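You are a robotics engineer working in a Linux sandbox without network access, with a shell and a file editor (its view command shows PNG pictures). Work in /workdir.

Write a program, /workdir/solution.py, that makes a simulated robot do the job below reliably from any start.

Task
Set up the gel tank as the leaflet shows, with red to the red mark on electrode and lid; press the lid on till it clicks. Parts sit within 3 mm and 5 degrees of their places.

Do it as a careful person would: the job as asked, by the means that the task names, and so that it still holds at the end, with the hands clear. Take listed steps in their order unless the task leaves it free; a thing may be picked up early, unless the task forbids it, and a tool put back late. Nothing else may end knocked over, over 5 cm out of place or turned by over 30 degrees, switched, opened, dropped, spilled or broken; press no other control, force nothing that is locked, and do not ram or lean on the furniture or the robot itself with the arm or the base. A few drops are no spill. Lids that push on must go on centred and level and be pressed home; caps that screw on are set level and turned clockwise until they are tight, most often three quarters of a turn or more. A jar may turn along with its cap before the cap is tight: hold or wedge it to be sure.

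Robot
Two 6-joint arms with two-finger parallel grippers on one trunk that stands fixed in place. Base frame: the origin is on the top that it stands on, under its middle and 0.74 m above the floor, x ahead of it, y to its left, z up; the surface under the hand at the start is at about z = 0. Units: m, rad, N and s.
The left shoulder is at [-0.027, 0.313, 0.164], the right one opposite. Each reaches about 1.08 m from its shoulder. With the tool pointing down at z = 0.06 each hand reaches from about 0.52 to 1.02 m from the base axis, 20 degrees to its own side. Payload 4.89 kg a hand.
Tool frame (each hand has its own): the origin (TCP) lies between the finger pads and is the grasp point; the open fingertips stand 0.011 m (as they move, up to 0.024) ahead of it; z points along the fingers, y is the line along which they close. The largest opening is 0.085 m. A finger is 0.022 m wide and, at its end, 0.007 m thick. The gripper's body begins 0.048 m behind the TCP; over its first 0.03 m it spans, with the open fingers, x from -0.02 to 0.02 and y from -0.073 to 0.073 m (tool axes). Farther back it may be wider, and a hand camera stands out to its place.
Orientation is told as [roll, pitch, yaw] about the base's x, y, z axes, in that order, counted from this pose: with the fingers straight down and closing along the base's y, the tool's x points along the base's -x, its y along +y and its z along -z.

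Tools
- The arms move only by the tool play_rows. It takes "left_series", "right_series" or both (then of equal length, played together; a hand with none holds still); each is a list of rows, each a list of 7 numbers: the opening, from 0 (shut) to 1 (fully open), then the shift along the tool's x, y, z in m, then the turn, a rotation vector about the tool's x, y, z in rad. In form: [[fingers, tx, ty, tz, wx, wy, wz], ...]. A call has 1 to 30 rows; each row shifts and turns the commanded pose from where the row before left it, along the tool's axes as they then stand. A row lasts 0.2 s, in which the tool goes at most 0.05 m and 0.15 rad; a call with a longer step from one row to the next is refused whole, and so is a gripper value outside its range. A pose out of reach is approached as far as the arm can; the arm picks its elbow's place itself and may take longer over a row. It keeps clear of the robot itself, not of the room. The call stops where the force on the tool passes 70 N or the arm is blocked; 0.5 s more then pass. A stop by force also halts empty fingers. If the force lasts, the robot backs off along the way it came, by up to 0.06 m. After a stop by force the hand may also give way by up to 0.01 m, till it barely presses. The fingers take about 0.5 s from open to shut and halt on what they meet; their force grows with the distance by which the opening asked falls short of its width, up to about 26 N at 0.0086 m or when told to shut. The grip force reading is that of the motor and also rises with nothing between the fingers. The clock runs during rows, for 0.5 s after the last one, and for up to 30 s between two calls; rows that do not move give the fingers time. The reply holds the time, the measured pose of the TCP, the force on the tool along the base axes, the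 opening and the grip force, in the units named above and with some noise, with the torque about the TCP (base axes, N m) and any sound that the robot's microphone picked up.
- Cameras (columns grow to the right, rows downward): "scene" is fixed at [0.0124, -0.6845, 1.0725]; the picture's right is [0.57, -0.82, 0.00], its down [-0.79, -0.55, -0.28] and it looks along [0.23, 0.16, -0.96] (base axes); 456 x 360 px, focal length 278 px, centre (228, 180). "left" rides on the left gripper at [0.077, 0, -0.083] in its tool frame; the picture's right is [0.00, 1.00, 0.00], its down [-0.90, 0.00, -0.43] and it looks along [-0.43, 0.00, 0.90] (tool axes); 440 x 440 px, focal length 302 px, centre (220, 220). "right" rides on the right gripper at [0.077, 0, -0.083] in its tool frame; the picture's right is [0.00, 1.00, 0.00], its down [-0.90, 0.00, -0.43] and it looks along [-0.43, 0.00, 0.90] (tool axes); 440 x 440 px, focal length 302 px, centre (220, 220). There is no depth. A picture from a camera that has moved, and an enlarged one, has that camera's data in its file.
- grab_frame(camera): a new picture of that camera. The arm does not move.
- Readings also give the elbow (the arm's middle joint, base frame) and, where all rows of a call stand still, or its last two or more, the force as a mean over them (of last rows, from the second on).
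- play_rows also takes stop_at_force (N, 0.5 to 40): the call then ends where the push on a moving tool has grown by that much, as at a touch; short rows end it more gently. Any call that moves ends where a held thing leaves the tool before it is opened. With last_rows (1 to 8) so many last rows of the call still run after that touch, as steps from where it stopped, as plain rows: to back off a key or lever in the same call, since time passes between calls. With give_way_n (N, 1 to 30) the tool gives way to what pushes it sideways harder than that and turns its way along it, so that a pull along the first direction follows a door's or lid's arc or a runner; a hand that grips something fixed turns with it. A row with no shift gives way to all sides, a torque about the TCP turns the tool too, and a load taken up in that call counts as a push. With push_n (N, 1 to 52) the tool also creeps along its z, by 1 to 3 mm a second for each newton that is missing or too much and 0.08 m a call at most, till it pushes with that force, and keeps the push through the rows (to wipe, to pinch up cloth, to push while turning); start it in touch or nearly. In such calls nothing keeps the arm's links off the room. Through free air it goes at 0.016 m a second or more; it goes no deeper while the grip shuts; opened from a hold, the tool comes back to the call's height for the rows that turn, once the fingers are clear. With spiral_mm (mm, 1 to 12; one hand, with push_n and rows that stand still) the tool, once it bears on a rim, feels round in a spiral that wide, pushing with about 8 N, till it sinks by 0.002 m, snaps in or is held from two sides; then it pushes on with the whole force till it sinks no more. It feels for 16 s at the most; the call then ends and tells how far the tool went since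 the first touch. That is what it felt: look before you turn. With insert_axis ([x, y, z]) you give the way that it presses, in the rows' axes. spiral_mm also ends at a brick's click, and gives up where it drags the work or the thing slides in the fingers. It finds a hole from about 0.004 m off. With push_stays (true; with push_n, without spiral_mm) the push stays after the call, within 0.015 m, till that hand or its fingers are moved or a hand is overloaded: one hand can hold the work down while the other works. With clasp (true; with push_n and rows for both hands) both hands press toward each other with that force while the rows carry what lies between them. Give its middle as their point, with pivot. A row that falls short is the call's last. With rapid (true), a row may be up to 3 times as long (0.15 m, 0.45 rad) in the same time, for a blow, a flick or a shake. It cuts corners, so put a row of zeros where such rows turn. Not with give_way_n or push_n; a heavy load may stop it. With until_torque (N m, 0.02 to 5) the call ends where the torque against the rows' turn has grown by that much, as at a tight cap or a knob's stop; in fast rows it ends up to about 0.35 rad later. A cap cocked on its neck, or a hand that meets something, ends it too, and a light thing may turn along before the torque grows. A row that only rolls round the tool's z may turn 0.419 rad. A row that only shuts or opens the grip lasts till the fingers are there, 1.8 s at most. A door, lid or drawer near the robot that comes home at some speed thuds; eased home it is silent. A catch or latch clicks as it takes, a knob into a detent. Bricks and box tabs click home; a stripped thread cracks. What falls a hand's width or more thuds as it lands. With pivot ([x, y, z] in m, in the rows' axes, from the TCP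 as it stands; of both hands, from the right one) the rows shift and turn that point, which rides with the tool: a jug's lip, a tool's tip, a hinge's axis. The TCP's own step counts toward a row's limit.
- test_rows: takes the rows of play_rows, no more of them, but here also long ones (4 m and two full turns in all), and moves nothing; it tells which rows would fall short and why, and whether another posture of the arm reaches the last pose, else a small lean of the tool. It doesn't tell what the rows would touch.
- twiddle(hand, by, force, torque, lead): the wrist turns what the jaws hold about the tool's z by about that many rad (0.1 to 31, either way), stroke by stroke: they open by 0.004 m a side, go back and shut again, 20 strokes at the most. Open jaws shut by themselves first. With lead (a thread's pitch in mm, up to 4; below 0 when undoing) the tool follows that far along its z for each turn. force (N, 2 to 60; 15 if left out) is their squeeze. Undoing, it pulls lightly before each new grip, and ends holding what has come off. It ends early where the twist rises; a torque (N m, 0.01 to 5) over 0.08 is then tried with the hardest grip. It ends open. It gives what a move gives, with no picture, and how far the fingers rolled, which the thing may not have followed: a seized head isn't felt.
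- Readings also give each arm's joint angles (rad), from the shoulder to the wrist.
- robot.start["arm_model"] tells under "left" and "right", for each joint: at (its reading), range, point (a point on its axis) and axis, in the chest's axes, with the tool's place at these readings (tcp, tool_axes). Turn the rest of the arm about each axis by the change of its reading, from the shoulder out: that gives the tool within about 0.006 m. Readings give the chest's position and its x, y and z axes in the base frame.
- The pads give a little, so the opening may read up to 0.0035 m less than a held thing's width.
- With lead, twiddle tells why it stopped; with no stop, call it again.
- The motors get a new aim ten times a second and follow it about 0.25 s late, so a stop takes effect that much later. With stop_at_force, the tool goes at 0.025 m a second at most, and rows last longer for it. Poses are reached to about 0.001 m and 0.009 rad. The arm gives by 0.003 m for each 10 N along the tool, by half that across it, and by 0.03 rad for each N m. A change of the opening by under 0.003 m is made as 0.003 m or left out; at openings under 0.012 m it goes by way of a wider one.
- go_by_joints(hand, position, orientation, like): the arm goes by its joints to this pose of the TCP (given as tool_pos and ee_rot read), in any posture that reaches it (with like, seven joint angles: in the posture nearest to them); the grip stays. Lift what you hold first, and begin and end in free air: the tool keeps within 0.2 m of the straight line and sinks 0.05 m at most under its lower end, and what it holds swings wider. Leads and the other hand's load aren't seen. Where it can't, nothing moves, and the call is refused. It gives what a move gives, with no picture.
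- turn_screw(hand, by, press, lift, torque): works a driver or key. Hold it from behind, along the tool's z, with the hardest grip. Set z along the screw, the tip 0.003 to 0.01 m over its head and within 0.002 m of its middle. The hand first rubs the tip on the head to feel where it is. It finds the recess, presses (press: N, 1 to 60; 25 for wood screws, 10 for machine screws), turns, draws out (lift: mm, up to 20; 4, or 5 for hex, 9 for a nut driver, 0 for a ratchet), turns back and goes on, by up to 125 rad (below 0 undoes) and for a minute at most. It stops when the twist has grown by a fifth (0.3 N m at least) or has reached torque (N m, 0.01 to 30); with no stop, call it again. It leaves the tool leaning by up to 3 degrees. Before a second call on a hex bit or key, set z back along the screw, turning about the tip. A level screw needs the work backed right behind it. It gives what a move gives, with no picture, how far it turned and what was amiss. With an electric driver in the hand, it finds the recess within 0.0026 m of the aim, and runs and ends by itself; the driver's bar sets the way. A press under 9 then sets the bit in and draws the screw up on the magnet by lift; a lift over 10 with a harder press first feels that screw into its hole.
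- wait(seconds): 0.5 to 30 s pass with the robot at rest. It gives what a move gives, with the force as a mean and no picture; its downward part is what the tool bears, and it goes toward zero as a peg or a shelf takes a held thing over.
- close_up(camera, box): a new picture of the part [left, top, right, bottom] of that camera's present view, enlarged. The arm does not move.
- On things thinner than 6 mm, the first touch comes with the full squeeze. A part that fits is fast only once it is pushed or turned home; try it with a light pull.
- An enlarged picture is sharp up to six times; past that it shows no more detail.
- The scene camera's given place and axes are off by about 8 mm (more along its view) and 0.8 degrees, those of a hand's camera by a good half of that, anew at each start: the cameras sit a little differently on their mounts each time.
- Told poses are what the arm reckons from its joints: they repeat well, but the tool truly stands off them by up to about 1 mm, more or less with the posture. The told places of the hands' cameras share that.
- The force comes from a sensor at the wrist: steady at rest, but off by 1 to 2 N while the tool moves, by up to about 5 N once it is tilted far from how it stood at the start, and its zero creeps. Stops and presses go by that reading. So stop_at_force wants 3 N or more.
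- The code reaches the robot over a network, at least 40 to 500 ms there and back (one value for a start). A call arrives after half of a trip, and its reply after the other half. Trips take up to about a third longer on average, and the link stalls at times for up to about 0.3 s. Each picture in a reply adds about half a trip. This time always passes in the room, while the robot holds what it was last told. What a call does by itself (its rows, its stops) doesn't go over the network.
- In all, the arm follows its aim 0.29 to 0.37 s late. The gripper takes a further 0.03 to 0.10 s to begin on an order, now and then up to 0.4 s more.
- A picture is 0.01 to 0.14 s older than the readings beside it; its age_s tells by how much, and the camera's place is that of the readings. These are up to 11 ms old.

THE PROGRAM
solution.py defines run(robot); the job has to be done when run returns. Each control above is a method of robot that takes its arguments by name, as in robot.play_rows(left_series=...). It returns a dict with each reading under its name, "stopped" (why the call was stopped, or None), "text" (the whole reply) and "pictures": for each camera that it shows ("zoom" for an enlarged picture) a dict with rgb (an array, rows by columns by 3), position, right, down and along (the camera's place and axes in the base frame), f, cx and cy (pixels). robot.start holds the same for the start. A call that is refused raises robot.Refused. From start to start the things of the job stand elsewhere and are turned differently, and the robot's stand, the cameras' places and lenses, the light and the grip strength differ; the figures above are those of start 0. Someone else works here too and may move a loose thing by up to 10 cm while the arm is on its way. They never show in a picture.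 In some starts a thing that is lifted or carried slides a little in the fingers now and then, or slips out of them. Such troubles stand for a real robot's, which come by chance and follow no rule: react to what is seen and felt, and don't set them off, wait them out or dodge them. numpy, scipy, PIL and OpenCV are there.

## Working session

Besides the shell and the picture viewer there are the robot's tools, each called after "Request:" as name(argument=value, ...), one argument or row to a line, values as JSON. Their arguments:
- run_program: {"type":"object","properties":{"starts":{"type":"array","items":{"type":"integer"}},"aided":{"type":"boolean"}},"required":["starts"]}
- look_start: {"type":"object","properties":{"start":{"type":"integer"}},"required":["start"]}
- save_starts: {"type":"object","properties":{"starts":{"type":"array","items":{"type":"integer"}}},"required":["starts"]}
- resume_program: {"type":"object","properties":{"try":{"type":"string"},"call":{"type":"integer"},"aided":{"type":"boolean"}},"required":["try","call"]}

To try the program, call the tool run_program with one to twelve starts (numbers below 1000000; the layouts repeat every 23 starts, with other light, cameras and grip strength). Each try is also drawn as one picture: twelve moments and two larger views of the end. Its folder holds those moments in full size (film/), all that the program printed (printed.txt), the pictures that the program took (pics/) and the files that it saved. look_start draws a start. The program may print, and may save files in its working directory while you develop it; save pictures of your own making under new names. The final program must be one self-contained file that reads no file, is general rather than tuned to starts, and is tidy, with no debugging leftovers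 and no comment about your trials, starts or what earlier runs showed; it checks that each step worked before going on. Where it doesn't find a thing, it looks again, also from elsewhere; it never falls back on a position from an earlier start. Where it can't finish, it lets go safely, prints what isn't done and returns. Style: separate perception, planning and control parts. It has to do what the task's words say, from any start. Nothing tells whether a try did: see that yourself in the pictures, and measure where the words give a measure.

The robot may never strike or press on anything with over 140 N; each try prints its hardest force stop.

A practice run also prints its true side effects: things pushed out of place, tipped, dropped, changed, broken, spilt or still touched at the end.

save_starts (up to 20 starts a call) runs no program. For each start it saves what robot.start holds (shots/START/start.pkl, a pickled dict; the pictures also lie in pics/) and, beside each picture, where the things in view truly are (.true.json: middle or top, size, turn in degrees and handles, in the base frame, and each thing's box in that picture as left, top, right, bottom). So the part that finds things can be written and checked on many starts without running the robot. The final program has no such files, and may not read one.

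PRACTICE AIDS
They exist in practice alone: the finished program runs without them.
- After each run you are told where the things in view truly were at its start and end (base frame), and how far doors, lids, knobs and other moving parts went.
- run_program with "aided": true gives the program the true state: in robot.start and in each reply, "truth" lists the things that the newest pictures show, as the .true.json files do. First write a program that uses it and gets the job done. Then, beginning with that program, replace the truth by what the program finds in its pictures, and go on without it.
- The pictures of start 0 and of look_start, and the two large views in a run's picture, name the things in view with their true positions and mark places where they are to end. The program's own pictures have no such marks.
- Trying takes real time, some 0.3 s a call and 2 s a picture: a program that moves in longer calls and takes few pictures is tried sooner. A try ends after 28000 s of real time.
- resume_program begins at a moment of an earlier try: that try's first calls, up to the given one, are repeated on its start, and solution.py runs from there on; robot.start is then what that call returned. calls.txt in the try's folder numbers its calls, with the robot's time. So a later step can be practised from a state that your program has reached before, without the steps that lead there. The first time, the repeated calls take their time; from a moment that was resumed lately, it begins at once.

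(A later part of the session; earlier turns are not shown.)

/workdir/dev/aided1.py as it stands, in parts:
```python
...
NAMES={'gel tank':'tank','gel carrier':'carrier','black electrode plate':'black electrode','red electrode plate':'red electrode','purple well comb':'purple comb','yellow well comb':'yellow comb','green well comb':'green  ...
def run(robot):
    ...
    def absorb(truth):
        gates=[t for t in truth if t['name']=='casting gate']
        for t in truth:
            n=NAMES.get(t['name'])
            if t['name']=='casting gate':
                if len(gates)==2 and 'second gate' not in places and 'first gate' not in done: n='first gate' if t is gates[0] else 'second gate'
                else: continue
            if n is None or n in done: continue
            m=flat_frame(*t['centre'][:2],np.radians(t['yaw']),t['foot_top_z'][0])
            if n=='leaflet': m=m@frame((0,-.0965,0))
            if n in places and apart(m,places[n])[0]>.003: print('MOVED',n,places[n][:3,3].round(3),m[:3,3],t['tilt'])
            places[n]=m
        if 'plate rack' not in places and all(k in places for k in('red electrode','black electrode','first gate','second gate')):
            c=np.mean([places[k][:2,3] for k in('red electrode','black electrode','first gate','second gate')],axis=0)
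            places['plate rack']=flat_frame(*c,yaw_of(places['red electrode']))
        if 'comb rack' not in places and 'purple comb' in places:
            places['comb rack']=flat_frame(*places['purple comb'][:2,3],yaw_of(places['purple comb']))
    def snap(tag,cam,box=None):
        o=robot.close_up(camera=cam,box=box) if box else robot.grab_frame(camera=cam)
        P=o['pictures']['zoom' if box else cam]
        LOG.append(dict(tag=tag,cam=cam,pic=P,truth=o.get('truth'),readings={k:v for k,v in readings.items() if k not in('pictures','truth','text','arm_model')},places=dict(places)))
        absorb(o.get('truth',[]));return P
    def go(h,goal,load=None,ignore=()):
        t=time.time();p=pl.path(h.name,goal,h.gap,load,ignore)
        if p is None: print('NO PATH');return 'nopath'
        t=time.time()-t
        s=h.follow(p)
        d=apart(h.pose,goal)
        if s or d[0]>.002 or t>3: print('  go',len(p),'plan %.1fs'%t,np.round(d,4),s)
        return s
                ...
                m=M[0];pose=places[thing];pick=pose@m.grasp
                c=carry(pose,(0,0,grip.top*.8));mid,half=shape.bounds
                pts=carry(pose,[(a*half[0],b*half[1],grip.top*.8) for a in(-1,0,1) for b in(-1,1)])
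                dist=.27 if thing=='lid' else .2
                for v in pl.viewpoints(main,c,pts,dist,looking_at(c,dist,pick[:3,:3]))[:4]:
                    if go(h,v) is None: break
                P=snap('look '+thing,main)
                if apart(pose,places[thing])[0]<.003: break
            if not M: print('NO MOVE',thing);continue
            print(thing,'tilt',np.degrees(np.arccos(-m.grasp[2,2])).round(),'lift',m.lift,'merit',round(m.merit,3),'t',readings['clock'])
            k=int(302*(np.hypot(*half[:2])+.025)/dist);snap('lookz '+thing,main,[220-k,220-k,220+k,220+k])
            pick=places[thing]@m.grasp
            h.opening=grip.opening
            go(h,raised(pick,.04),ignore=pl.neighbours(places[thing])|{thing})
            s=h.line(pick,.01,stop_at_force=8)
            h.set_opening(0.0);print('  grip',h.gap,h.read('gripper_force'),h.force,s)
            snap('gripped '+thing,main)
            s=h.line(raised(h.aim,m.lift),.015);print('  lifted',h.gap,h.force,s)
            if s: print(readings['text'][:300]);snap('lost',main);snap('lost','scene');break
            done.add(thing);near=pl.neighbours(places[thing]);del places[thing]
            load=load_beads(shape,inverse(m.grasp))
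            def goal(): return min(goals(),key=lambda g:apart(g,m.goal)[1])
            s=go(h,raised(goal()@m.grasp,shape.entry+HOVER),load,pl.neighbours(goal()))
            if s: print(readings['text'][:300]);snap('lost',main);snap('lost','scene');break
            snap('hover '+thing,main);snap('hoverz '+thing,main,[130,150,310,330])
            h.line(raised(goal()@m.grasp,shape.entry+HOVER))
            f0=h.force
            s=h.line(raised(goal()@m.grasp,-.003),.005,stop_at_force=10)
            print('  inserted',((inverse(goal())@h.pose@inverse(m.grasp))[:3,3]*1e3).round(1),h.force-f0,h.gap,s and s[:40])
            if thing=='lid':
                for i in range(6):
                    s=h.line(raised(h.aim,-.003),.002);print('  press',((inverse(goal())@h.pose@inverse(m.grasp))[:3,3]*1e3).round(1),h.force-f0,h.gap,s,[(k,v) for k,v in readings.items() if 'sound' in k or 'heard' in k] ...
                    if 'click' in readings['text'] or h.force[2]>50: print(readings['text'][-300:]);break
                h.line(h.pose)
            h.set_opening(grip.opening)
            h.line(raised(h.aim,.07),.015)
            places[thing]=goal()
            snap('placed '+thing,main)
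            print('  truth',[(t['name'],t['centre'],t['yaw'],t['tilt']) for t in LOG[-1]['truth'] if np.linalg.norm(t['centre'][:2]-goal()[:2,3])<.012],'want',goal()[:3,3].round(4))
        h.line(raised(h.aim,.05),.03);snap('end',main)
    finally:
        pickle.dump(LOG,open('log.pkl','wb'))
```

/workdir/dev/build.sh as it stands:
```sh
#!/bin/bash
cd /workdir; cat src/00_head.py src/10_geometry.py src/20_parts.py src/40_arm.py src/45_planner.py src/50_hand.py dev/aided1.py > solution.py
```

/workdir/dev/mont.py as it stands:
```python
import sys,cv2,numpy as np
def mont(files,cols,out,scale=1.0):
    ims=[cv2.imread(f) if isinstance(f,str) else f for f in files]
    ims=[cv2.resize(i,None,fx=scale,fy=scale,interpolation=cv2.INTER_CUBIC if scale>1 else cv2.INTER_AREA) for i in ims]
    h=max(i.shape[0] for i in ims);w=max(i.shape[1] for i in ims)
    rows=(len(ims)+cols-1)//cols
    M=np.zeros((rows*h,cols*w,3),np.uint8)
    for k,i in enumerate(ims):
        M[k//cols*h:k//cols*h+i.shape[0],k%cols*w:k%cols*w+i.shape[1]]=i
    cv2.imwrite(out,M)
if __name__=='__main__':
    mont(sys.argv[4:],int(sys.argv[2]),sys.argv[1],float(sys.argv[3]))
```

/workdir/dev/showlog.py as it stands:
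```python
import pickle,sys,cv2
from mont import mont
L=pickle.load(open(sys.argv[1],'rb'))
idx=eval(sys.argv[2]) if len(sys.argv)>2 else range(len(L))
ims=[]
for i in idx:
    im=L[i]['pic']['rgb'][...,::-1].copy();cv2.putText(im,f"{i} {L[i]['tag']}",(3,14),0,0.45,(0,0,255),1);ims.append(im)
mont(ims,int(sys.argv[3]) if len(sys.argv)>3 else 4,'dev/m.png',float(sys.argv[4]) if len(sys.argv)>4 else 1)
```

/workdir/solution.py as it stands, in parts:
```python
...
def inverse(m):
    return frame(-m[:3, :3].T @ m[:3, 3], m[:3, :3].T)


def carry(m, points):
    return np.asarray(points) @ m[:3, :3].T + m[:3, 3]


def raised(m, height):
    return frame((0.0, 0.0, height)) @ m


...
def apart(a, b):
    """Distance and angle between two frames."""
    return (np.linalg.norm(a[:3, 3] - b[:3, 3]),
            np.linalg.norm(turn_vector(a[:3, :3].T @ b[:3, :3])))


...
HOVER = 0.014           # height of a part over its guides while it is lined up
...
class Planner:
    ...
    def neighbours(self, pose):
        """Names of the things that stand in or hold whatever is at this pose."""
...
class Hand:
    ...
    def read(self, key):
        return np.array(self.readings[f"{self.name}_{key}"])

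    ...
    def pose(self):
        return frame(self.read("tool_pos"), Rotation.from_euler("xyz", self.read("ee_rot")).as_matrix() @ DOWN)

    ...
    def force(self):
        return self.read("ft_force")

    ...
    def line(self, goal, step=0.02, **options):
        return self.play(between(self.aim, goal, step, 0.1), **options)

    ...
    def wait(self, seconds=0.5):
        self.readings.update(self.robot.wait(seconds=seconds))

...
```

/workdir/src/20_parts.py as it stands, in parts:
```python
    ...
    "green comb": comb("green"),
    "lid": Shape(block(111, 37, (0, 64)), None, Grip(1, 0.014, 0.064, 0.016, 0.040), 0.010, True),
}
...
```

View /workdir/dev/m.png

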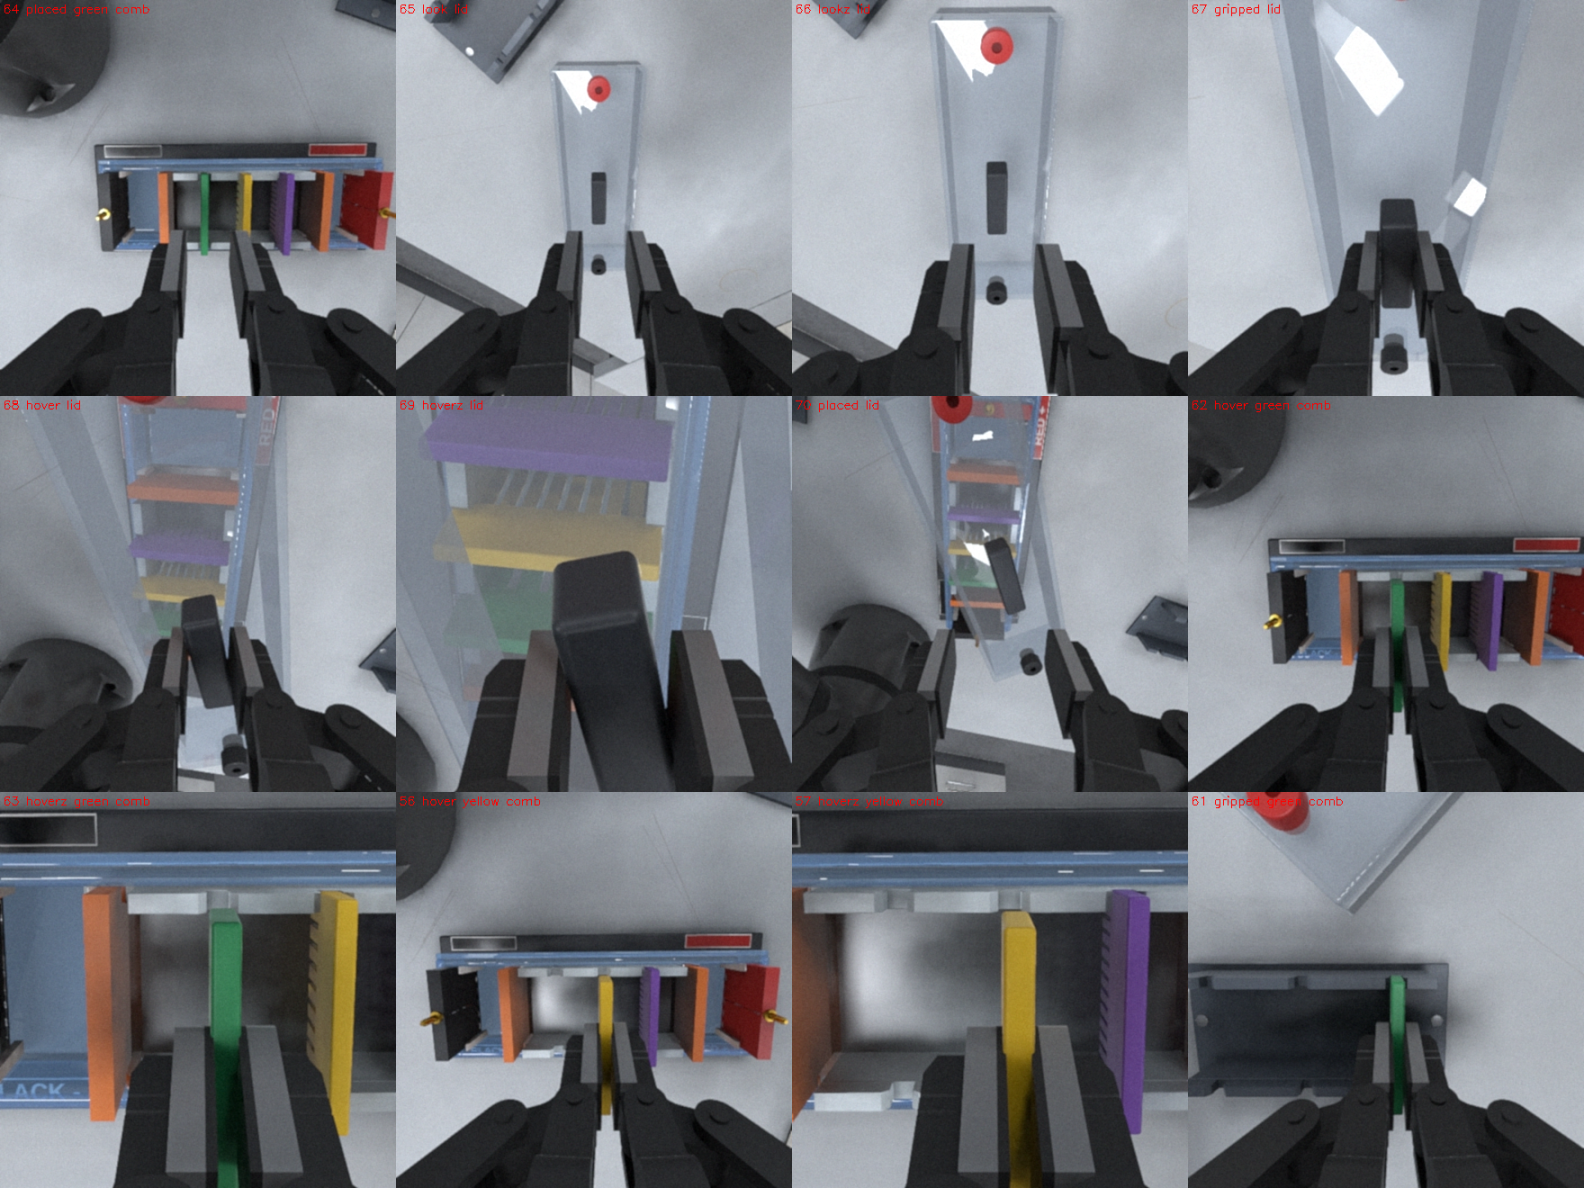

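```bash
cd /workdir && python3 dev/showlog.py runs/010_start1/log.pkl "[40,41,42,43,44,45,46,38]" 4 0.9; python3 - <<'E'
import pickle
L=pickle.load(open('runs/010_start1/log.pkl','rb'))
for t in L[44]['truth']+L[45]['truth']: print(t)
print(L[44]['readings'])
E
```

```text
{'name': 'gel tank', 'centre': [0.63, 0.283, 0.024], 'size': [0.25, 0.1, 0.048], 'yaw': 133.0, 'tilt': 0, 'foot_top_z': [0.0, 0.048]}
{'name': 'gel carrier', 'centre': [0.63, 0.283, 0.044], 'size': [0.1, 0.056, 0.036], 'yaw': 133.0, 'tilt': 0, 'foot_top_z': [0.026, 0.062]}
{'name': 'black electrode plate', 'centre': [0.697, 0.211, 0.048], 'size': [0.008, 0.056, 0.067], 'yaw': 133.0, 'tilt': 0, 'foot_top_z': [0.014, 0.081]}
{'name': 'red electrode plate', 'centre': [0.563, 0.355, 0.048], 'size': [0.008, 0.056, 0.067], 'yaw': 133.0, 'tilt': 0, 'foot_top_z': [0.014, 0.081]}
{'name': 'casting gate', 'centre': [0.591, 0.325, 0.047], 'size': [0.006, 0.056, 0.042], 'yaw': 133.0, 'tilt': 0, 'foot_top_z': [0.026, 0.068]}
{'name': 'casting gate', 'centre': [0.473, 0.211, 0.003], 'size': [0.006, 0.056, 0.042], 'yaw': 73.0, 'tilt': 90, 'foot_top_z': [0.0, 0.006]}
{'name': 'green well comb', 'centre': [0.786, 0.546, 0.028], 'size': [0.005, 0.056, 0.044], 'yaw': 45.0, 'tilt': 0, 'foot_top_z': [0.006, 0.05]}
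{'name': 'yellow well comb', 'centre': [0.727, 0.486, 0.028], 'size': [0.005, 0.056, 0.044], 'yaw': 45.0, 'tilt': 0, 'foot_top_z': [0.006, 0.05]}
{'name': 'purple well comb', 'centre': [0.757, 0.516, 0.028], 'size': [0.005, 0.056, 0.044], 'yaw': 45.0, 'tilt': 0, 'foot_top_z': [0.006, 0.05]}
{'name': 'safety lid', 'centre': [0.652, 0.699, 0.032], 'size': [0.222, 0.074, 0.064], 'yaw': 1.0, 'tilt': 0, 'foot_top_z': [0.0, 0.064]}
{'name': 'gel tank leaflet', 'centre': [0.359, 0.51, 0.133], 'size': [0.42, 0.193, 0.265], 'yaw': 41.0, 'tilt': 0, 'foot_top_z': [0.0, 0.265]}
{'name': 'gel tank', 'centre': [0.63, 0.283, 0.024], 'size': [0.25, 0.1, 0.048], 'yaw': 133.0, 'tilt': 0, 'foot_top_z': [0.0, 0.048]}
{'name': 'gel carrier', 'centre': [0.63, 0.283, 0.044], 'size': [0.1, 0.056, 0.036], 'yaw': 133.0, 'tilt': 0, 'foot_top_z': [0.026, 0.062]}
{'name': 'black electrode plate', 'centre': [0.697, 0.211, 0.048], 'size': [0.008, 0.056, 0.067], 'yaw': 133.0, 'tilt': 0, 'foot_top_z': [0.014, 0.081]}
{'name': 'red electrode plate', 'centre': [0.563, 0.355, 0.048], 'size': [0.008, 0.056, 0.067], 'yaw': 133.0, 'tilt': 0, 'foot_top_z': [0.014, 0.081]}
{'name': 'casting gate', 'centre': [0.591, 0.325, 0.047], 'size': [0.006, 0.056, 0.042], 'yaw': 133.0, 'tilt': 0, 'foot_top_z': [0.026, 0.068]}
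{'name': 'casting gate', 'centre': [0.473, 0.211, 0.003], 'size': [0.006, 0.056, 0.042], 'yaw': 73.0, 'tilt': 90, 'foot_top_z': [0.0, 0.006]}
{'name': 'green well comb', 'centre': [0.786, 0.546, 0.028], 'size': [0.005, 0.056, 0.044], 'yaw': 45.0, 'tilt': 0, 'foot_top_z': [0.006, 0.05]}
{'name': 'yellow well comb', 'centre': [0.727, 0.486, 0.028], 'size': [0.005, 0.056, 0.044], 'yaw': 45.0, 'tilt': 0, 'foot_top_z': [0.006, 0.05]}
{'name': 'purple well comb', 'centre': [0.757, 0.516, 0.028], 'size': [0.005, 0.056, 0.044], 'yaw': 45.0, 'tilt': 0, 'foot_top_z': [0.006, 0.05]}
{'name': 'safety lid', 'centre': [0.652, 0.699, 0.032], 'size': [0.222, 0.074, 0.064], 'yaw': 1.0, 'tilt': 0, 'foot_top_z': [0.0, 0.064]}
{'name': 'gel tank leaflet', 'centre': [0.359, 0.51, 0.133], 'size': [0.42, 0.193, 0.265], 'yaw': 41.0, 'tilt': 0, 'foot_top_z': [0.0, 0.265]}
{'stopped': 'stopped in row 8 (left hand): the held thing left the tool; the commanded pose is now the measured one', 'clock': 164.4, 'left_tool_pos': [0.5345, 0.2274, 0.1476], 'left_ee_rot': [-0.005, 0.115, 0.127], 'left_ft_force': [0.5, -0.4, 0.5], 'left_moment': [0.08, 0.08, -0.03], 'left_finger_gap': 0.0, 'left_gripper_force': 29.3, 'left_joint angles': [0.105, 0.173, 0.0, 1.885, 1.946, 1.539, 0.232], 'left_elbow': [0.1321, 0.405, 0.5828], 'right_tool_pos': [0.481, -0.551, 0.4496], 'right_ee_rot': [0.0, -0.003, -0.611], 'right_ft_force': [-0.7, 0.9, -0.3], 'right_moment': [-0.13, -0.09, 0.0], 'right_finger_gap': 0.0853, 'right_gripper_force': 0.1, 'right_joint angles': [-0.611, -0.138, 0.0, 1.433, 1.3, 1.571, 0.0], 'right_elbow': [0.0161, -0.381, 0.5849], 'chest position': [0.0002, -0.0, 0.164], 'chest axes': [[1.0, 0.0001, 0.0], [-0.0001, 1.0, 0.0], [0.0, 0.0, 1.0]], "left joints allow a turn about the tool's z of": [3.142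, -2.793], "right joints allow a turn about the tool's z of": [2.967, -2.967], 'left_mean force': [0.37, 0.1, 0.7], 'right_mean force': [-0.5, 0.74, -0.17], 'stopped in row 11 (left hand)': "the force on the tool changed by as much as was asked; the commanded pose now lies on the row's line, as far along as the tool got", 'stopped in row 8 (left hand)': 'the held thing left the tool; the commanded pose is now the measured one', 'heard': 'thud'}
```

View /workdir/dev/m.png

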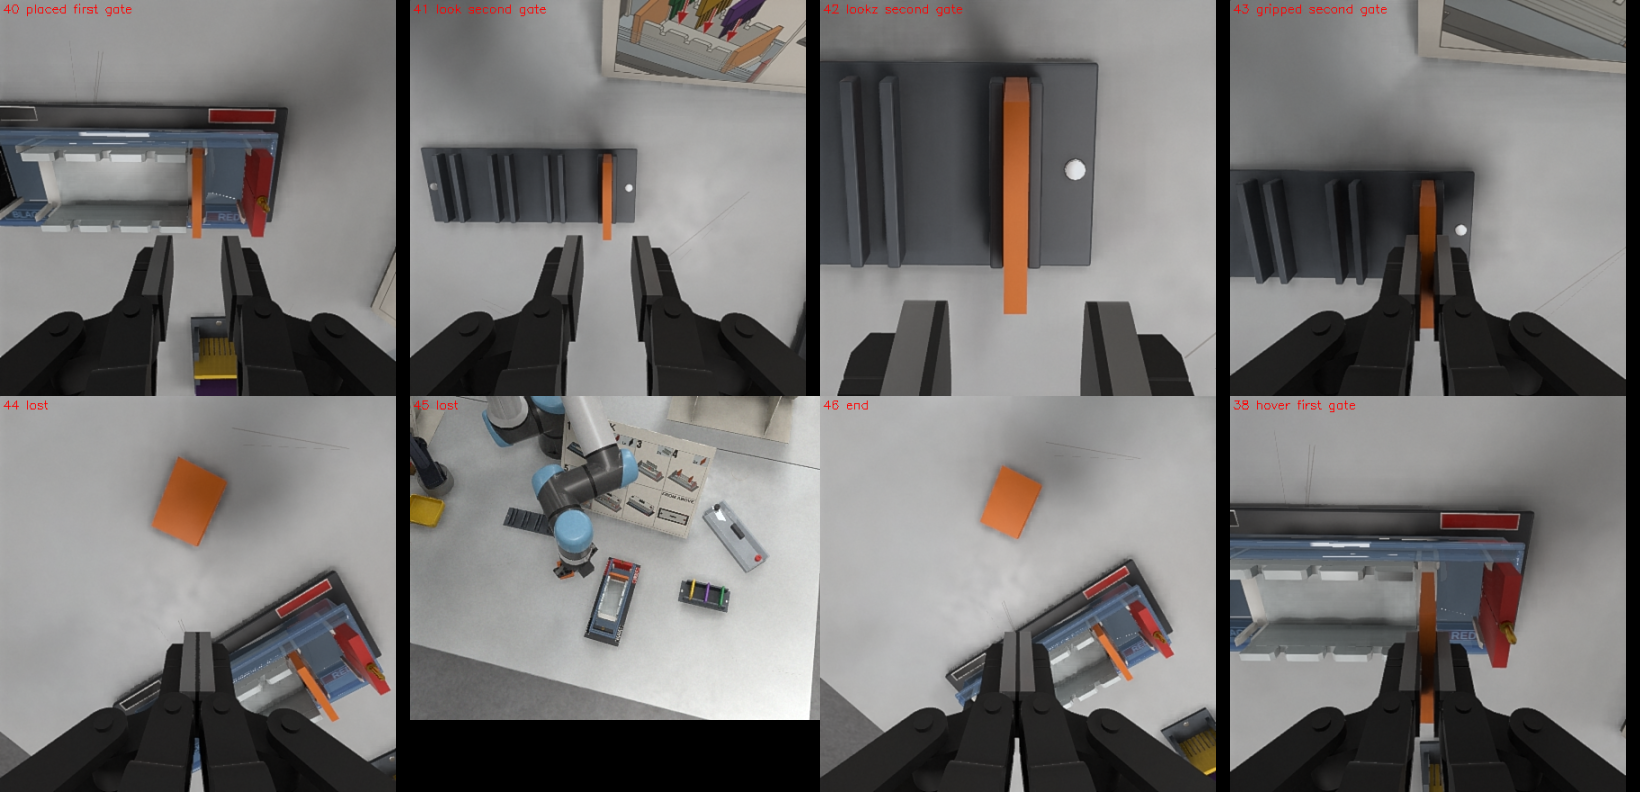

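```bash
cd /workdir && ls -la --time-style=full-iso runs/010_start1 runs/010_start6 solution.py | head -30; ls -la --time-style=full-iso runs/010_start6/pics | sed -n '4p;$p'
python3 - <<'E'
s=open('src/20_parts.py').read()
s=s.replace("0.040), 0.010, True)","0.040), 0.041, True)")
open('src/20_parts.py','w').write(s)
s=open('dev/aided1.py').read()
s=s.replace("""            if s: print(readings['text'][:300]);snap('lost',main);snap('lost','scene');break
            done.add(thing)""","""            done.add(thing)""")
s=s.replace("""            s=go(h,raised(goal()@m.grasp,shape.entry+HOVER),load,pl.neighbours(goal()))
            if s: print(readings['text'][:300]);snap('lost',main);snap('lost','scene');break
            snap('hover '+thing,main);snap('hoverz '+thing,main,[130,150,310,330])
            h.line(raised(goal()@m.grasp,shape.entry+HOVER))
""","""            if not s: s=go(h,raised(goal()@m.grasp,max(.095-z,shape.entry+HOVER)),load)
            if not s: s=h.line(raised(goal()@m.grasp,shape.entry+HOVER),.015)
            if s:
                print('LOST',thing,s[:60],readings.get('heard'),readings['clock'],h.pose[:3,3].round(3),'from',pick[:3,3].round(3));h.wait();h.opening=.06;h.line(raised(h.aim,.08),.03);snap('lost '+thing,main);snap('lost '+thing,'scene')
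                print([(t['name'],t['centre'],t['yaw'],t['tilt']) for k in(-1,-2) for t in LOG[k]['truth'] if t['tilt']>2 or NAMES.get(t['name'])==thing]);continue
            snap('hover '+thing,main);snap('hoverz '+thing,main,[130,150,310,330])
            exp=h.pose@inverse(m.grasp);ec=carry(exp,shape.bounds[0])
            for t in LOG[-2]['truth']:
                if NAMES.get(t['name'],'gate') in thing and np.linalg.norm(t['centre']-ec)<.03:
                    e=exp[:3,:3].T@(t['centre']-ec)
                    if np.abs(e).max()>.002 or t['tilt']>1: print('SLIDE',thing,(e*1e3).round(1),t['tilt'],h.gap)
            h.line(raised(goal()@m.grasp,shape.entry+HOVER))
""")
s=s.replace("""                for i in range(6):""","""                readings.pop('heard',None)
                for i in range(9):""")
s=s.replace("if 'click' in readings['text'] or h.force[2]>50: print(readings['text'][-300:]);break","if 'heard' in readings or h.force[2]>50: break")
s=s.replace("""            print('  truth',[(t['name'],t['centre'],t['yaw'],t['tilt']) for t in LOG[-1]['truth'] if np.linalg.norm(t['centre'][:2]-goal()[:2,3])<.012],'want',goal()[:3,3].round(4))""",
"""            print('  truth',[((carry(inverse(goal()),t['centre'])-shape.bounds[0]).round(4)*1e3,t['tilt']) for t in LOG[-1]['truth'] if np.linalg.norm(t['centre'][:2]-goal()[:2,3])<.02 and NAMES.get(t['name'],'gate') in thing])""")
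s=s.replace("if n in places and apart(m,places[n])[0]>.003: print('MOVED',n,places[n][:3,3].round(3),m[:3,3],t['tilt'])","if n in places and apart(m,places[n])[0]>.003: print('MOVED',n,places[n][:3,3].round(3),m[:3,3],np.degrees(apart(m,places[n])[1]).round(),t['tilt'],readings['clock'],LOG[-1]['tag'])")
s=s.replace("""            if not M: print('NO MOVE',thing);continue""","""            if not M: print('NO MOVE',thing);continue""")
open('dev/aided1.py','w').write(s)
E
dev/build.sh
```

```text
-rw-r--r-- 1 agent agent 36305 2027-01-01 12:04:18.130762077 +0000 solution.py

runs/010_start1:
total 27848
drwxr-xr-x  4 agent agent     4096 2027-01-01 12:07:31.618168113 +0000 .
drwxr-xr-x 11 agent agent     4096 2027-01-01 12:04:38.762161796 +0000 ..
-rw-r--r--  1 agent agent     2103 1970-01-01 00:00:00.000000000 +0000 calls.txt
drwxr-xr-x  2 agent agent     4096 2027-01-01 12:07:31.606168113 +0000 film
-rw-r--r--  1 agent agent  1238061 1970-01-01 00:00:00.000000000 +0000 film.png
-rw-r--r--  1 agent agent 27213227 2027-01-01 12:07:23.338167811 +0000 log.pkl
drwxr-xr-x  2 agent agent     4096 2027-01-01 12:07:23.327491348 +0000 pics
-rw-r--r--  1 agent agent     2131 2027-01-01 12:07:19.518167671 +0000 printed.txt
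-rw-r--r--  1 agent agent    36305 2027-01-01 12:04:38.184424141 +0000 solution.py

runs/010_start6:
total 42192
drwxr-xr-x  4 agent agent     4096 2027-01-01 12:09:24.502172239 +0000 .
drwxr-xr-x 11 agent agent     4096 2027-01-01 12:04:38.762161796 +0000 ..
-rw-r--r--  1 agent agent     3788 1970-01-01 00:00:00.000000000 +0000 calls.txt
drwxr-xr-x  2 agent agent     4096 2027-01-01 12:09:24.486172239 +0000 film
-rw-r--r--  1 agent agent  1235435 1970-01-01 00:00:00.000000000 +0000 film.png
-rw-r--r--  1 agent agent 41904751 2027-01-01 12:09:14.766171883 +0000 log.pkl
drwxr-xr-x  2 agent agent     4096 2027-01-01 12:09:14.746590677 +0000 pics
-rw-r--r--  1 agent agent     3872 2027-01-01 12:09:13.378171833 +0000 printed.txt
-rw-r--r--  1 agent agent    36305 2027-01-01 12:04:38.772001126 +0000 solution.py
-rw-r--r-- 1 agent agent    198 1970-01-01 00:00:00.000000000 +0000 000_left.json
-rw-r--r-- 1 agent agent 292447 1970-01-01 00:00:00.000000000 +0000 209_right.png
```

Request:
run_program(
  starts=[0,2,3,4,5,7,8,9,10,11,12,13],
  aided=true,
)

```text
start 0: the program ran to its end; ended at 246 s after 185 calls; force stops 0; side effects: em cover is still touched; picture: runs/011_start0/film.png
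truly, at the start (base frame, m): gel tank middle [0.154, -0.638, 0.024], turned 169.0 degrees; gel carrier middle [0.22, -0.376, 0.018], turned 5.0 degrees; black electrode plate middle [0.29, -0.177, 0.038], turned -90.0 degrees; red electrode plate middle [0.29, -0.219, 0.038], turned -90.0 degrees; casting gate middle [0.29, -0.261, 0.025], turned -90.0 degrees; casting gate middle [0.29, -0.303, 0.025], turned -90.0 degrees; green well comb middle [0.18, -0.842, 0.028], turned -90.0 degrees; purple well comb middle [0.18, -0.8, 0.028], turned -90.0 degrees; safety lid middle [0.402, -0.85, 0.032], turned 16.0 degrees; gel tank leaflet middle [0.535, -0.49, 0.133], turned -89.0 degrees
truly, at the end (base frame, m): gel tank middle [0.154, -0.638, 0.024], turned 169.0 degrees; gel carrier middle [0.154, -0.638, 0.044], turned -11.0 degrees; black electrode plate middle [0.25, -0.658, 0.048], turned 169.0 degrees; red electrode plate middle [0.058, -0.619, 0.048], turned 169.0 degrees; casting gate middle [0.098, -0.627, 0.047], turned 169.0 degrees; casting gate middle [0.21, -0.649, 0.047], turned 169.0 degrees; green well comb middle [0.181, -0.644, 0.054], turned -11.0 degrees; yellow well comb middle [0.154, -0.639, 0.054], turned -11.0 degrees; purple well comb middle [0.127, -0.633, 0.054], turned -11.0 degrees; safety lid middle [0.154, -0.638, 0.072], turned 169.0 degrees; clamp nut middle [0.238, 0.488, 0.125], turned -88.0 degrees; gel tank leaflet middle [0.535, -0.49, 0.133], turned -89.0 degrees; clamp bar middle [0.24, 0.4, 0.111], turned -88.0 degrees; electrode cover middle [0.239, 0.4, 0.106], turned -88.0 degrees
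ellow comb']
red electrode tilt 16.0 lift 0.08 merit 0.042 t 40.2
  grip 0.008 25.8 [-0.7 -0.1 -0.1] None
  lifted 0.008 [-0.6  0.1 -0.4] None
  inserted [ 0.1 -0.4 -0.6] [1.3 2.3 8.4] 0.008 None
  truth [(array([-0.1, -0.3,  0.5]), 0)]
black electrode tilt 0.0 lift 0.08 merit 0.05 t 64.3
  grip 0.008 25.4 [-0.7  0.1  0.6] None
  lifted 0.008 [-0.3  0.  -1.1] None
  inserted [-0.2  0.5 -0.2] [-0.3 -0.2  0.5] 0.008 stopped in row 11 (right hand): the forc
  truth [(array([-0.1,  1.3,  0.5]), 0)]
carrier tilt 30.0 lift 0.08 merit 0.017 t 87.6
  grip 0.0559 25.5 [-1.1  0.   0.6] None
  lifted 0.0559 [-1.3 -0.3 -0.8] None
  inserted [-0.1 -0.6  0.5] [0.2 1.  1. ] 0.0559 stopped in row 8 (right hand): the force
  truth [(array([ 0.,  0., -0.]), 0)]
first gate tilt 16.0 lift 0.08 merit 0.043 t 108.8
  grip 0.0061 24.8 [-1.4  0.   0.4] None
  lifted 0.0061 [-0.9 -0.1 -0.3] None
  inserted [ 0.1 -0.2  0.6] [ 0.6 -0.1  2.9] 0.0061 stopped in row 8 (right hand): the force
  truth [(array([-0.2, -0.1,  0. ]), 0)]
second gate tilt 8.0 lift 0.08 merit 0.045 t 131.9
  grip 0.0061 24.4 [-1.2 -0.4  0.7] None
  lifted 0.0061 [-1.1  0.2 -0.5] None
  inserted [ 0.2  0.5 -0.2] [-0.3 -0.2  0.5] 0.0061 stopped in row 8 (right hand): the force
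  truth [(array([0.2, 0.1, 0. ]), 0)]
purple comb tilt 16.0 lift 0.08 merit 0.045 t 153.7
  grip 0.0049 23.3 [-0.9  0.6  0.4] None
  lifted 0.0049 [-0.6 -0.3 -0.6] None
  inserted [ 0.5 -0.1 -0.6] [ 0.8 -0.4  0.5] 0.0049 stopped in row 10 (right hand): the forc
  truth [(array([ 0.5, -0.2,  0. ]), 0)]
yellow comb tilt 8.0 lift 0.08 merit 0.046 t 175.3
  grip 0.0049 23.7 [-1.3  0.2  0.2] None
  lifted 0.0049 [-0.6 -0.1 -0.4] None
  inserted [ 0.2 -0.7  0.3] [ 0.  -0.2  0.8] 0.0049 stopped in row 10 (right hand): the forc
  truth [(array([ 0.2, -1. ,  0. ]), 0)]
green comb tilt 8.0 lift 0.08 merit 0.047 t 196.1
  grip 0.0049 23.0 [-0.8  2.4  0.1] None
  lifted 0.0049 [-0.7  0.7 -0.7] None
  inserted [ 0.1 -0.9  0.5] [0.3 0.  0.5] 0.0049 stopped in row 10 (right hand): the forc
  truth [(array([-0.4, -0.7,  0. ]), 0)]
lid tilt 0.0 lift 0.08 merit 0.047 t 218.4
  grip 0.0141 26.1 [-0.6 -0.4  0.2] None
  lifted 0.0141 [-0.6 -0.1 -1.9] None
  inserted [0.  1.  0.2] [-0.1  1.4  2.6] 0.0141 stopped in row 12 (right hand): the forc
  press [0.1 1.  0.1] [-0.1  2.2  7.6] 0.0141 None []
  press [0.1 1.  0. ] [ 0.7  5.6 15.8] 0.0141 None []
  press [ 0.2  0.3 -1.1] [ 0.7  8.8 22.5] 0.0141 None [('heard', 'snap')]
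  truth [(array([ 0.,  0., -0.]), 0)]

start 2: the program ran to its end; ended at 284 s after 187 calls; force stops 0; side effects: none; picture: runs/011_start2/film.png
truly, at the start (base frame, m): gel tank middle [0.237, -0.574, 0.024], turned 89.0 degrees; gel carrier middle [0.383, -0.399, 0.018], turned -130.0 degrees; black electrode plate middle [0.34, -0.177, 0.038], turned -90.0 degrees; red electrode plate middle [0.34, -0.219, 0.038], turned -90.0 degrees; casting gate middle [0.34, -0.261, 0.025], turned -90.0 degrees; casting gate middle [0.34, -0.303, 0.025], turned -90.0 degrees; green well comb middle [0.23, -0.842, 0.028], turned -90.0 degrees; yellow well comb middle [0.23, -0.758, 0.028], turned -90.0 degrees; purple well comb middle [0.23, -0.8, 0.028], turned -90.0 degrees; safety lid middle [0.393, -0.789, 0.032], turned 92.0 degrees; scrap dish middle [0.29, 0.1, 0.013], turned -90.0 degrees
truly, at the end (base frame, m): gel tank middle [0.238, -0.574, 0.024], turned 89.0 degrees; gel carrier middle [0.367, -0.478, 0.018], turned -130.0 degrees; black electrode plate middle [0.236, -0.673, 0.048], turned 89.0 degrees; red electrode plate middle [0.239, -0.476, 0.048], turned -91.0 degrees; casting gate middle [0.238, -0.517, 0.047], turned -91.0 degrees; casting gate middle [0.237, -0.631, 0.047], turned -91.0 degrees; green well comb middle [0.241, -0.602, 0.048], turned -91.0 degrees; yellow well comb middle [0.239, -0.567, 0.04], turned -33.0 degrees; purple well comb middle [0.238, -0.551, 0.029], turned -114.0 degrees; safety lid middle [0.238, -0.574, 0.072], turned 89.0 degrees; gel tank leaflet middle [0.574, -0.457, 0.133], turned -93.0 degrees
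red electrode', 'second gate', 'tank', 'yellow comb']
red electrode tilt 24.0 lift 0.08 merit 0.041 t 54.0
  grip 0.0079 41.6 [-1.7  0.4  0.1] None
  lifted 0.0079 [-1.4 -0.1 -1.3] None
  inserted [-0.1  0.5 -0.1] [0.  1.1 1.9] 0.0079 stopped in row 11 (right hand): the forc
  truth [(array([-0. ,  0.3,  0.5]), 0)]
black electrode tilt 0.0 lift 0.08 merit 0.051 t 78.8
  grip 0.0079 41.8 [-1.2 -0.3  0.9] None
  lifted 0.0079 [-0.6 -0.2 -1. ] None
SLIDE black electrode [-0.2 -0.5 -4.8] 0 0.0079
  inserted [-0.4 -0.7  4.8] [-0.3  0.3  0.5] 0.0079 stopped in row 11 (right hand): the forc
  truth [(array([-0. , -0.7,  0.5]), 0)]
carrier tilt 16.0 lift 0.08 merit 0.034 t 113.3
  grip 0.0 30.1 [-0.5  0.   0. ] None
MOVED carrier [ 0.383 -0.399  0.   ] [ 0.367 -0.478  0.   ] 0.0 0 120.0 gripped carrier
  lifted 0.0 [-0.9  1.1 -0.2] None
  inserted [ 0.  -0.7 -3.5] [0.5 0.1 0.1] 0.0 None
  truth []
first gate tilt 24.0 lift 0.08 merit 0.042 t 140.9
  grip 0.006 40.3 [-1.4 -0.4 -0.2] None
  lifted 0.006 [-1.8  0.8 -0.7] None
  inserted [ 0.   0.3 -0.1] [ 0.  -0.2  0.7] 0.006 stopped in row 8 (right hand): the force
  truth [(array([0.3, 0. , 0. ]), 0)]
second gate tilt 8.0 lift 0.08 merit 0.048 t 164.6
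  grip 0.006 40.1 [-1.  -0.2  0.2] None
  lifted 0.006 [-1.4  0.5 -1.3] None
  inserted [ 0.1 -0.1 -0.3] [-0.3 -0.4  0.8] 0.006 stopped in row 8 (right hand): the force
  truth [(array([-0.3, -0. ,  0. ]), 0)]
purple comb tilt 16.0 lift 0.08 merit 0.044 t 187.5
  grip 0.0048 39.3 [-1.9 -0.3 -0.5] None
  lifted 0.0048 [-1.5  0.6 -1. ] None
  inserted [ 0.2  0.3 -2. ] [ 0.2  0.  -0.7] 0.0048 None
  truth [(array([  5. ,  -0.4, -25. ]), 90)]
yellow comb tilt 16.0 lift 0.08 merit 0.042 t 210.3
  grip 0.0048 39.2 [-1.3  0.  -0.4] None
  lifted 0.0048 [-1.2  0.1 -1.7] None
  inserted [ 0.7  0.1 -1.2] [-0.6 -0.2  4.3] 0.0048 None
  truth [(array([ -6. ,   0.9, -14. ]), 78)]
green comb tilt 8.0 lift 0.08 merit 0.047 t 233.5
  grip 0.0048 39.2 [-1.  -0.6  0.2] None
  lifted 0.0048 [-1.1  0.3 -1.8] None
  inserted [-0.4  0.3 -3.3] [ 0.9 -0.3  0.1] 0.0048 None
  truth [(array([-0.1,  3.5, -6. ]), 0)]
lid tilt 0.0 lift 0.08 merit 0.03 t 257.4
  grip 0.0139 41.8 [-0.6 -0.1  2.1] None
  lifted 0.0139 [-0.6 -0.3 -2.2] None
  go 7 plan 0.1s [0.0056 0.0115] None
  inserted [-1.8 -0.2  0.3] [-5.5 18.2  4.8] 0.0139 None
  press [-1.9 -0.3  0.1] [-6.5 22.6 14.6] 0.0139 None []
  press [-1.1 -0.  -0.9] [-7.9 24.6 20.2] 0.0139 None [('heard', 'snap')]
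  truth [(array([ 0.,  0., -0.]), 0)]

start 3: the program ran to its end; ended at 246 s after 178 calls; force stops 0; side effects: none; picture: runs/011_start3/film.png
truly, at the start (base frame, m): gel tank middle [0.615, 0.258, 0.024], turned 74.0 degrees; gel carrier middle [0.308, 0.047, 0.018], turned -8.0 degrees; black electrode plate middle [0.238, 0.153, 0.038], turned 45.0 degrees; red electrode plate middle [0.268, 0.183, 0.038], turned 45.0 degrees; casting gate middle [0.298, 0.213, 0.025], turned 45.0 degrees; casting gate middle [0.327, 0.242, 0.025], turned 45.0 degrees; green well comb middle [0.786, 0.546, 0.028], turned 45.0 degrees; yellow well comb middle [0.727, 0.486, 0.028], turned 45.0 degrees; purple well comb middle [0.757, 0.516, 0.028], turned 45.0 degrees; safety lid middle [0.61, 0.537, 0.032], turned -129.0 degrees; gel tank leaflet middle [0.364, 0.547, 0.133], turned 50.0 degrees
truly, at the end (base frame, m): gel tank middle [0.614, 0.258, 0.024], turned 74.0 degrees; gel carrier middle [0.308, 0.049, 0.018], turned -8.0 degrees; black electrode plate middle [0.587, 0.164, 0.048], turned 74.0 degrees; red electrode plate middle [0.641, 0.352, 0.048], turned 74.0 degrees; casting gate middle [0.63, 0.313, 0.047], turned 74.0 degrees; casting gate middle [0.598, 0.203, 0.047], turned 74.0 degrees; green well comb middle [0.604, 0.232, 0.048], turned 74.0 degrees; yellow well comb middle [0.617, 0.257, 0.048], turned 73.0 degrees; purple well comb middle [0.619, 0.285, 0.048], turned 74.0 degrees; safety lid middle [0.614, 0.258, 0.072], turned 74.0 degrees; gel tank leaflet middle [0.364, 0.547, 0.133], turned 50.0 degrees
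et', 'lid', 'plate rack', 'purple comb', 'red electrode', 'second gate', 'tank', 'yellow comb']
red electrode tilt 0.0 lift 0.08 merit 0.052 t 37.6
  grip 0.0082 44.2 [0.4 1.1 0.6] None
  lifted 0.0082 [ 1.1  0.4 -0.8] None
  inserted [0.3 0.9 0.1] [0.  0.4 5.2] 0.0082 None
  truth [(array([-0.2, -0. ,  0.5]), 0)]
black electrode tilt 0.0 lift 0.08 merit 0.052 t 63.3
  grip 0.0082 44.2 [ 0.6  0.1 -0.2] None
  lifted 0.0082 [ 0.3  0.3 -0.9] None
  go 16 plan 0.5s [0.2512 0.6741] None
  inserted [-0.  -0.7  0.9] [ 0.9 -0.4  0.7] 0.0082 stopped in row 11 (left hand): the force
  truth [(array([ 0.5, -0.9,  0.5]), 0)]
carrier tilt 0.0 lift 0.08 merit 0.052 t 89.5
NO PATH
  grip 0.0561 43.8 [ 0.  -0.4  0.5] None
  lifted 0.0561 [ 0.1  0.3 -0.1] None
NO PATH
LOST carrier nopath None 97.4 [0.308 0.05  0.053] from [0.308 0.047 0.045]
[('gel carrier', [0.308, 0.049, 0.018], -8.0, 0), ('gel carrier', [0.308, 0.049, 0.018], -8.0, 0)]
first gate tilt 0.0 lift 0.08 merit 0.05 t 103.4
  grip 0.0061 42.1 [0.  0.7 0.5] None
  lifted 0.0061 [ 0.6  0.8 -0.9] None
  inserted [0.2 0.1 0.3] [-2.1 -0.4  6. ] 0.0061 None
  truth [(array([-0. , -0.2,  0. ]), 0)]
second gate tilt 8.0 lift 0.08 merit 0.049 t 126.9
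  grip 0.0061 42.6 [ 0.6 -0.4 -0.1] None
  lifted 0.0061 [-0.1 -0.2 -1. ] None
  inserted [-0.1 -0.6 -0.5] [ 0.4 -0.3  4. ] 0.0061 None
  truth [(array([ 0.3, -0.7,  0. ]), 0)]
purple comb tilt 0.0 lift 0.08 merit 0.052 t 149.2
  grip 0.0048 40.9 [ 0.2  0.4 -0.1] None
  lifted 0.0048 [ 0.4  1.  -0.6] None
  inserted [-0.4 -0.5 -3.4] [-0.2 -0.1 -0.1] 0.0048 None
  truth [(array([-0.7,  2.6, -6. ]), 0)]
yellow comb tilt 0.0 lift 0.08 merit 0.052 t 171.3
  grip 0.0048 41.2 [0.3 0.7 0.3] None
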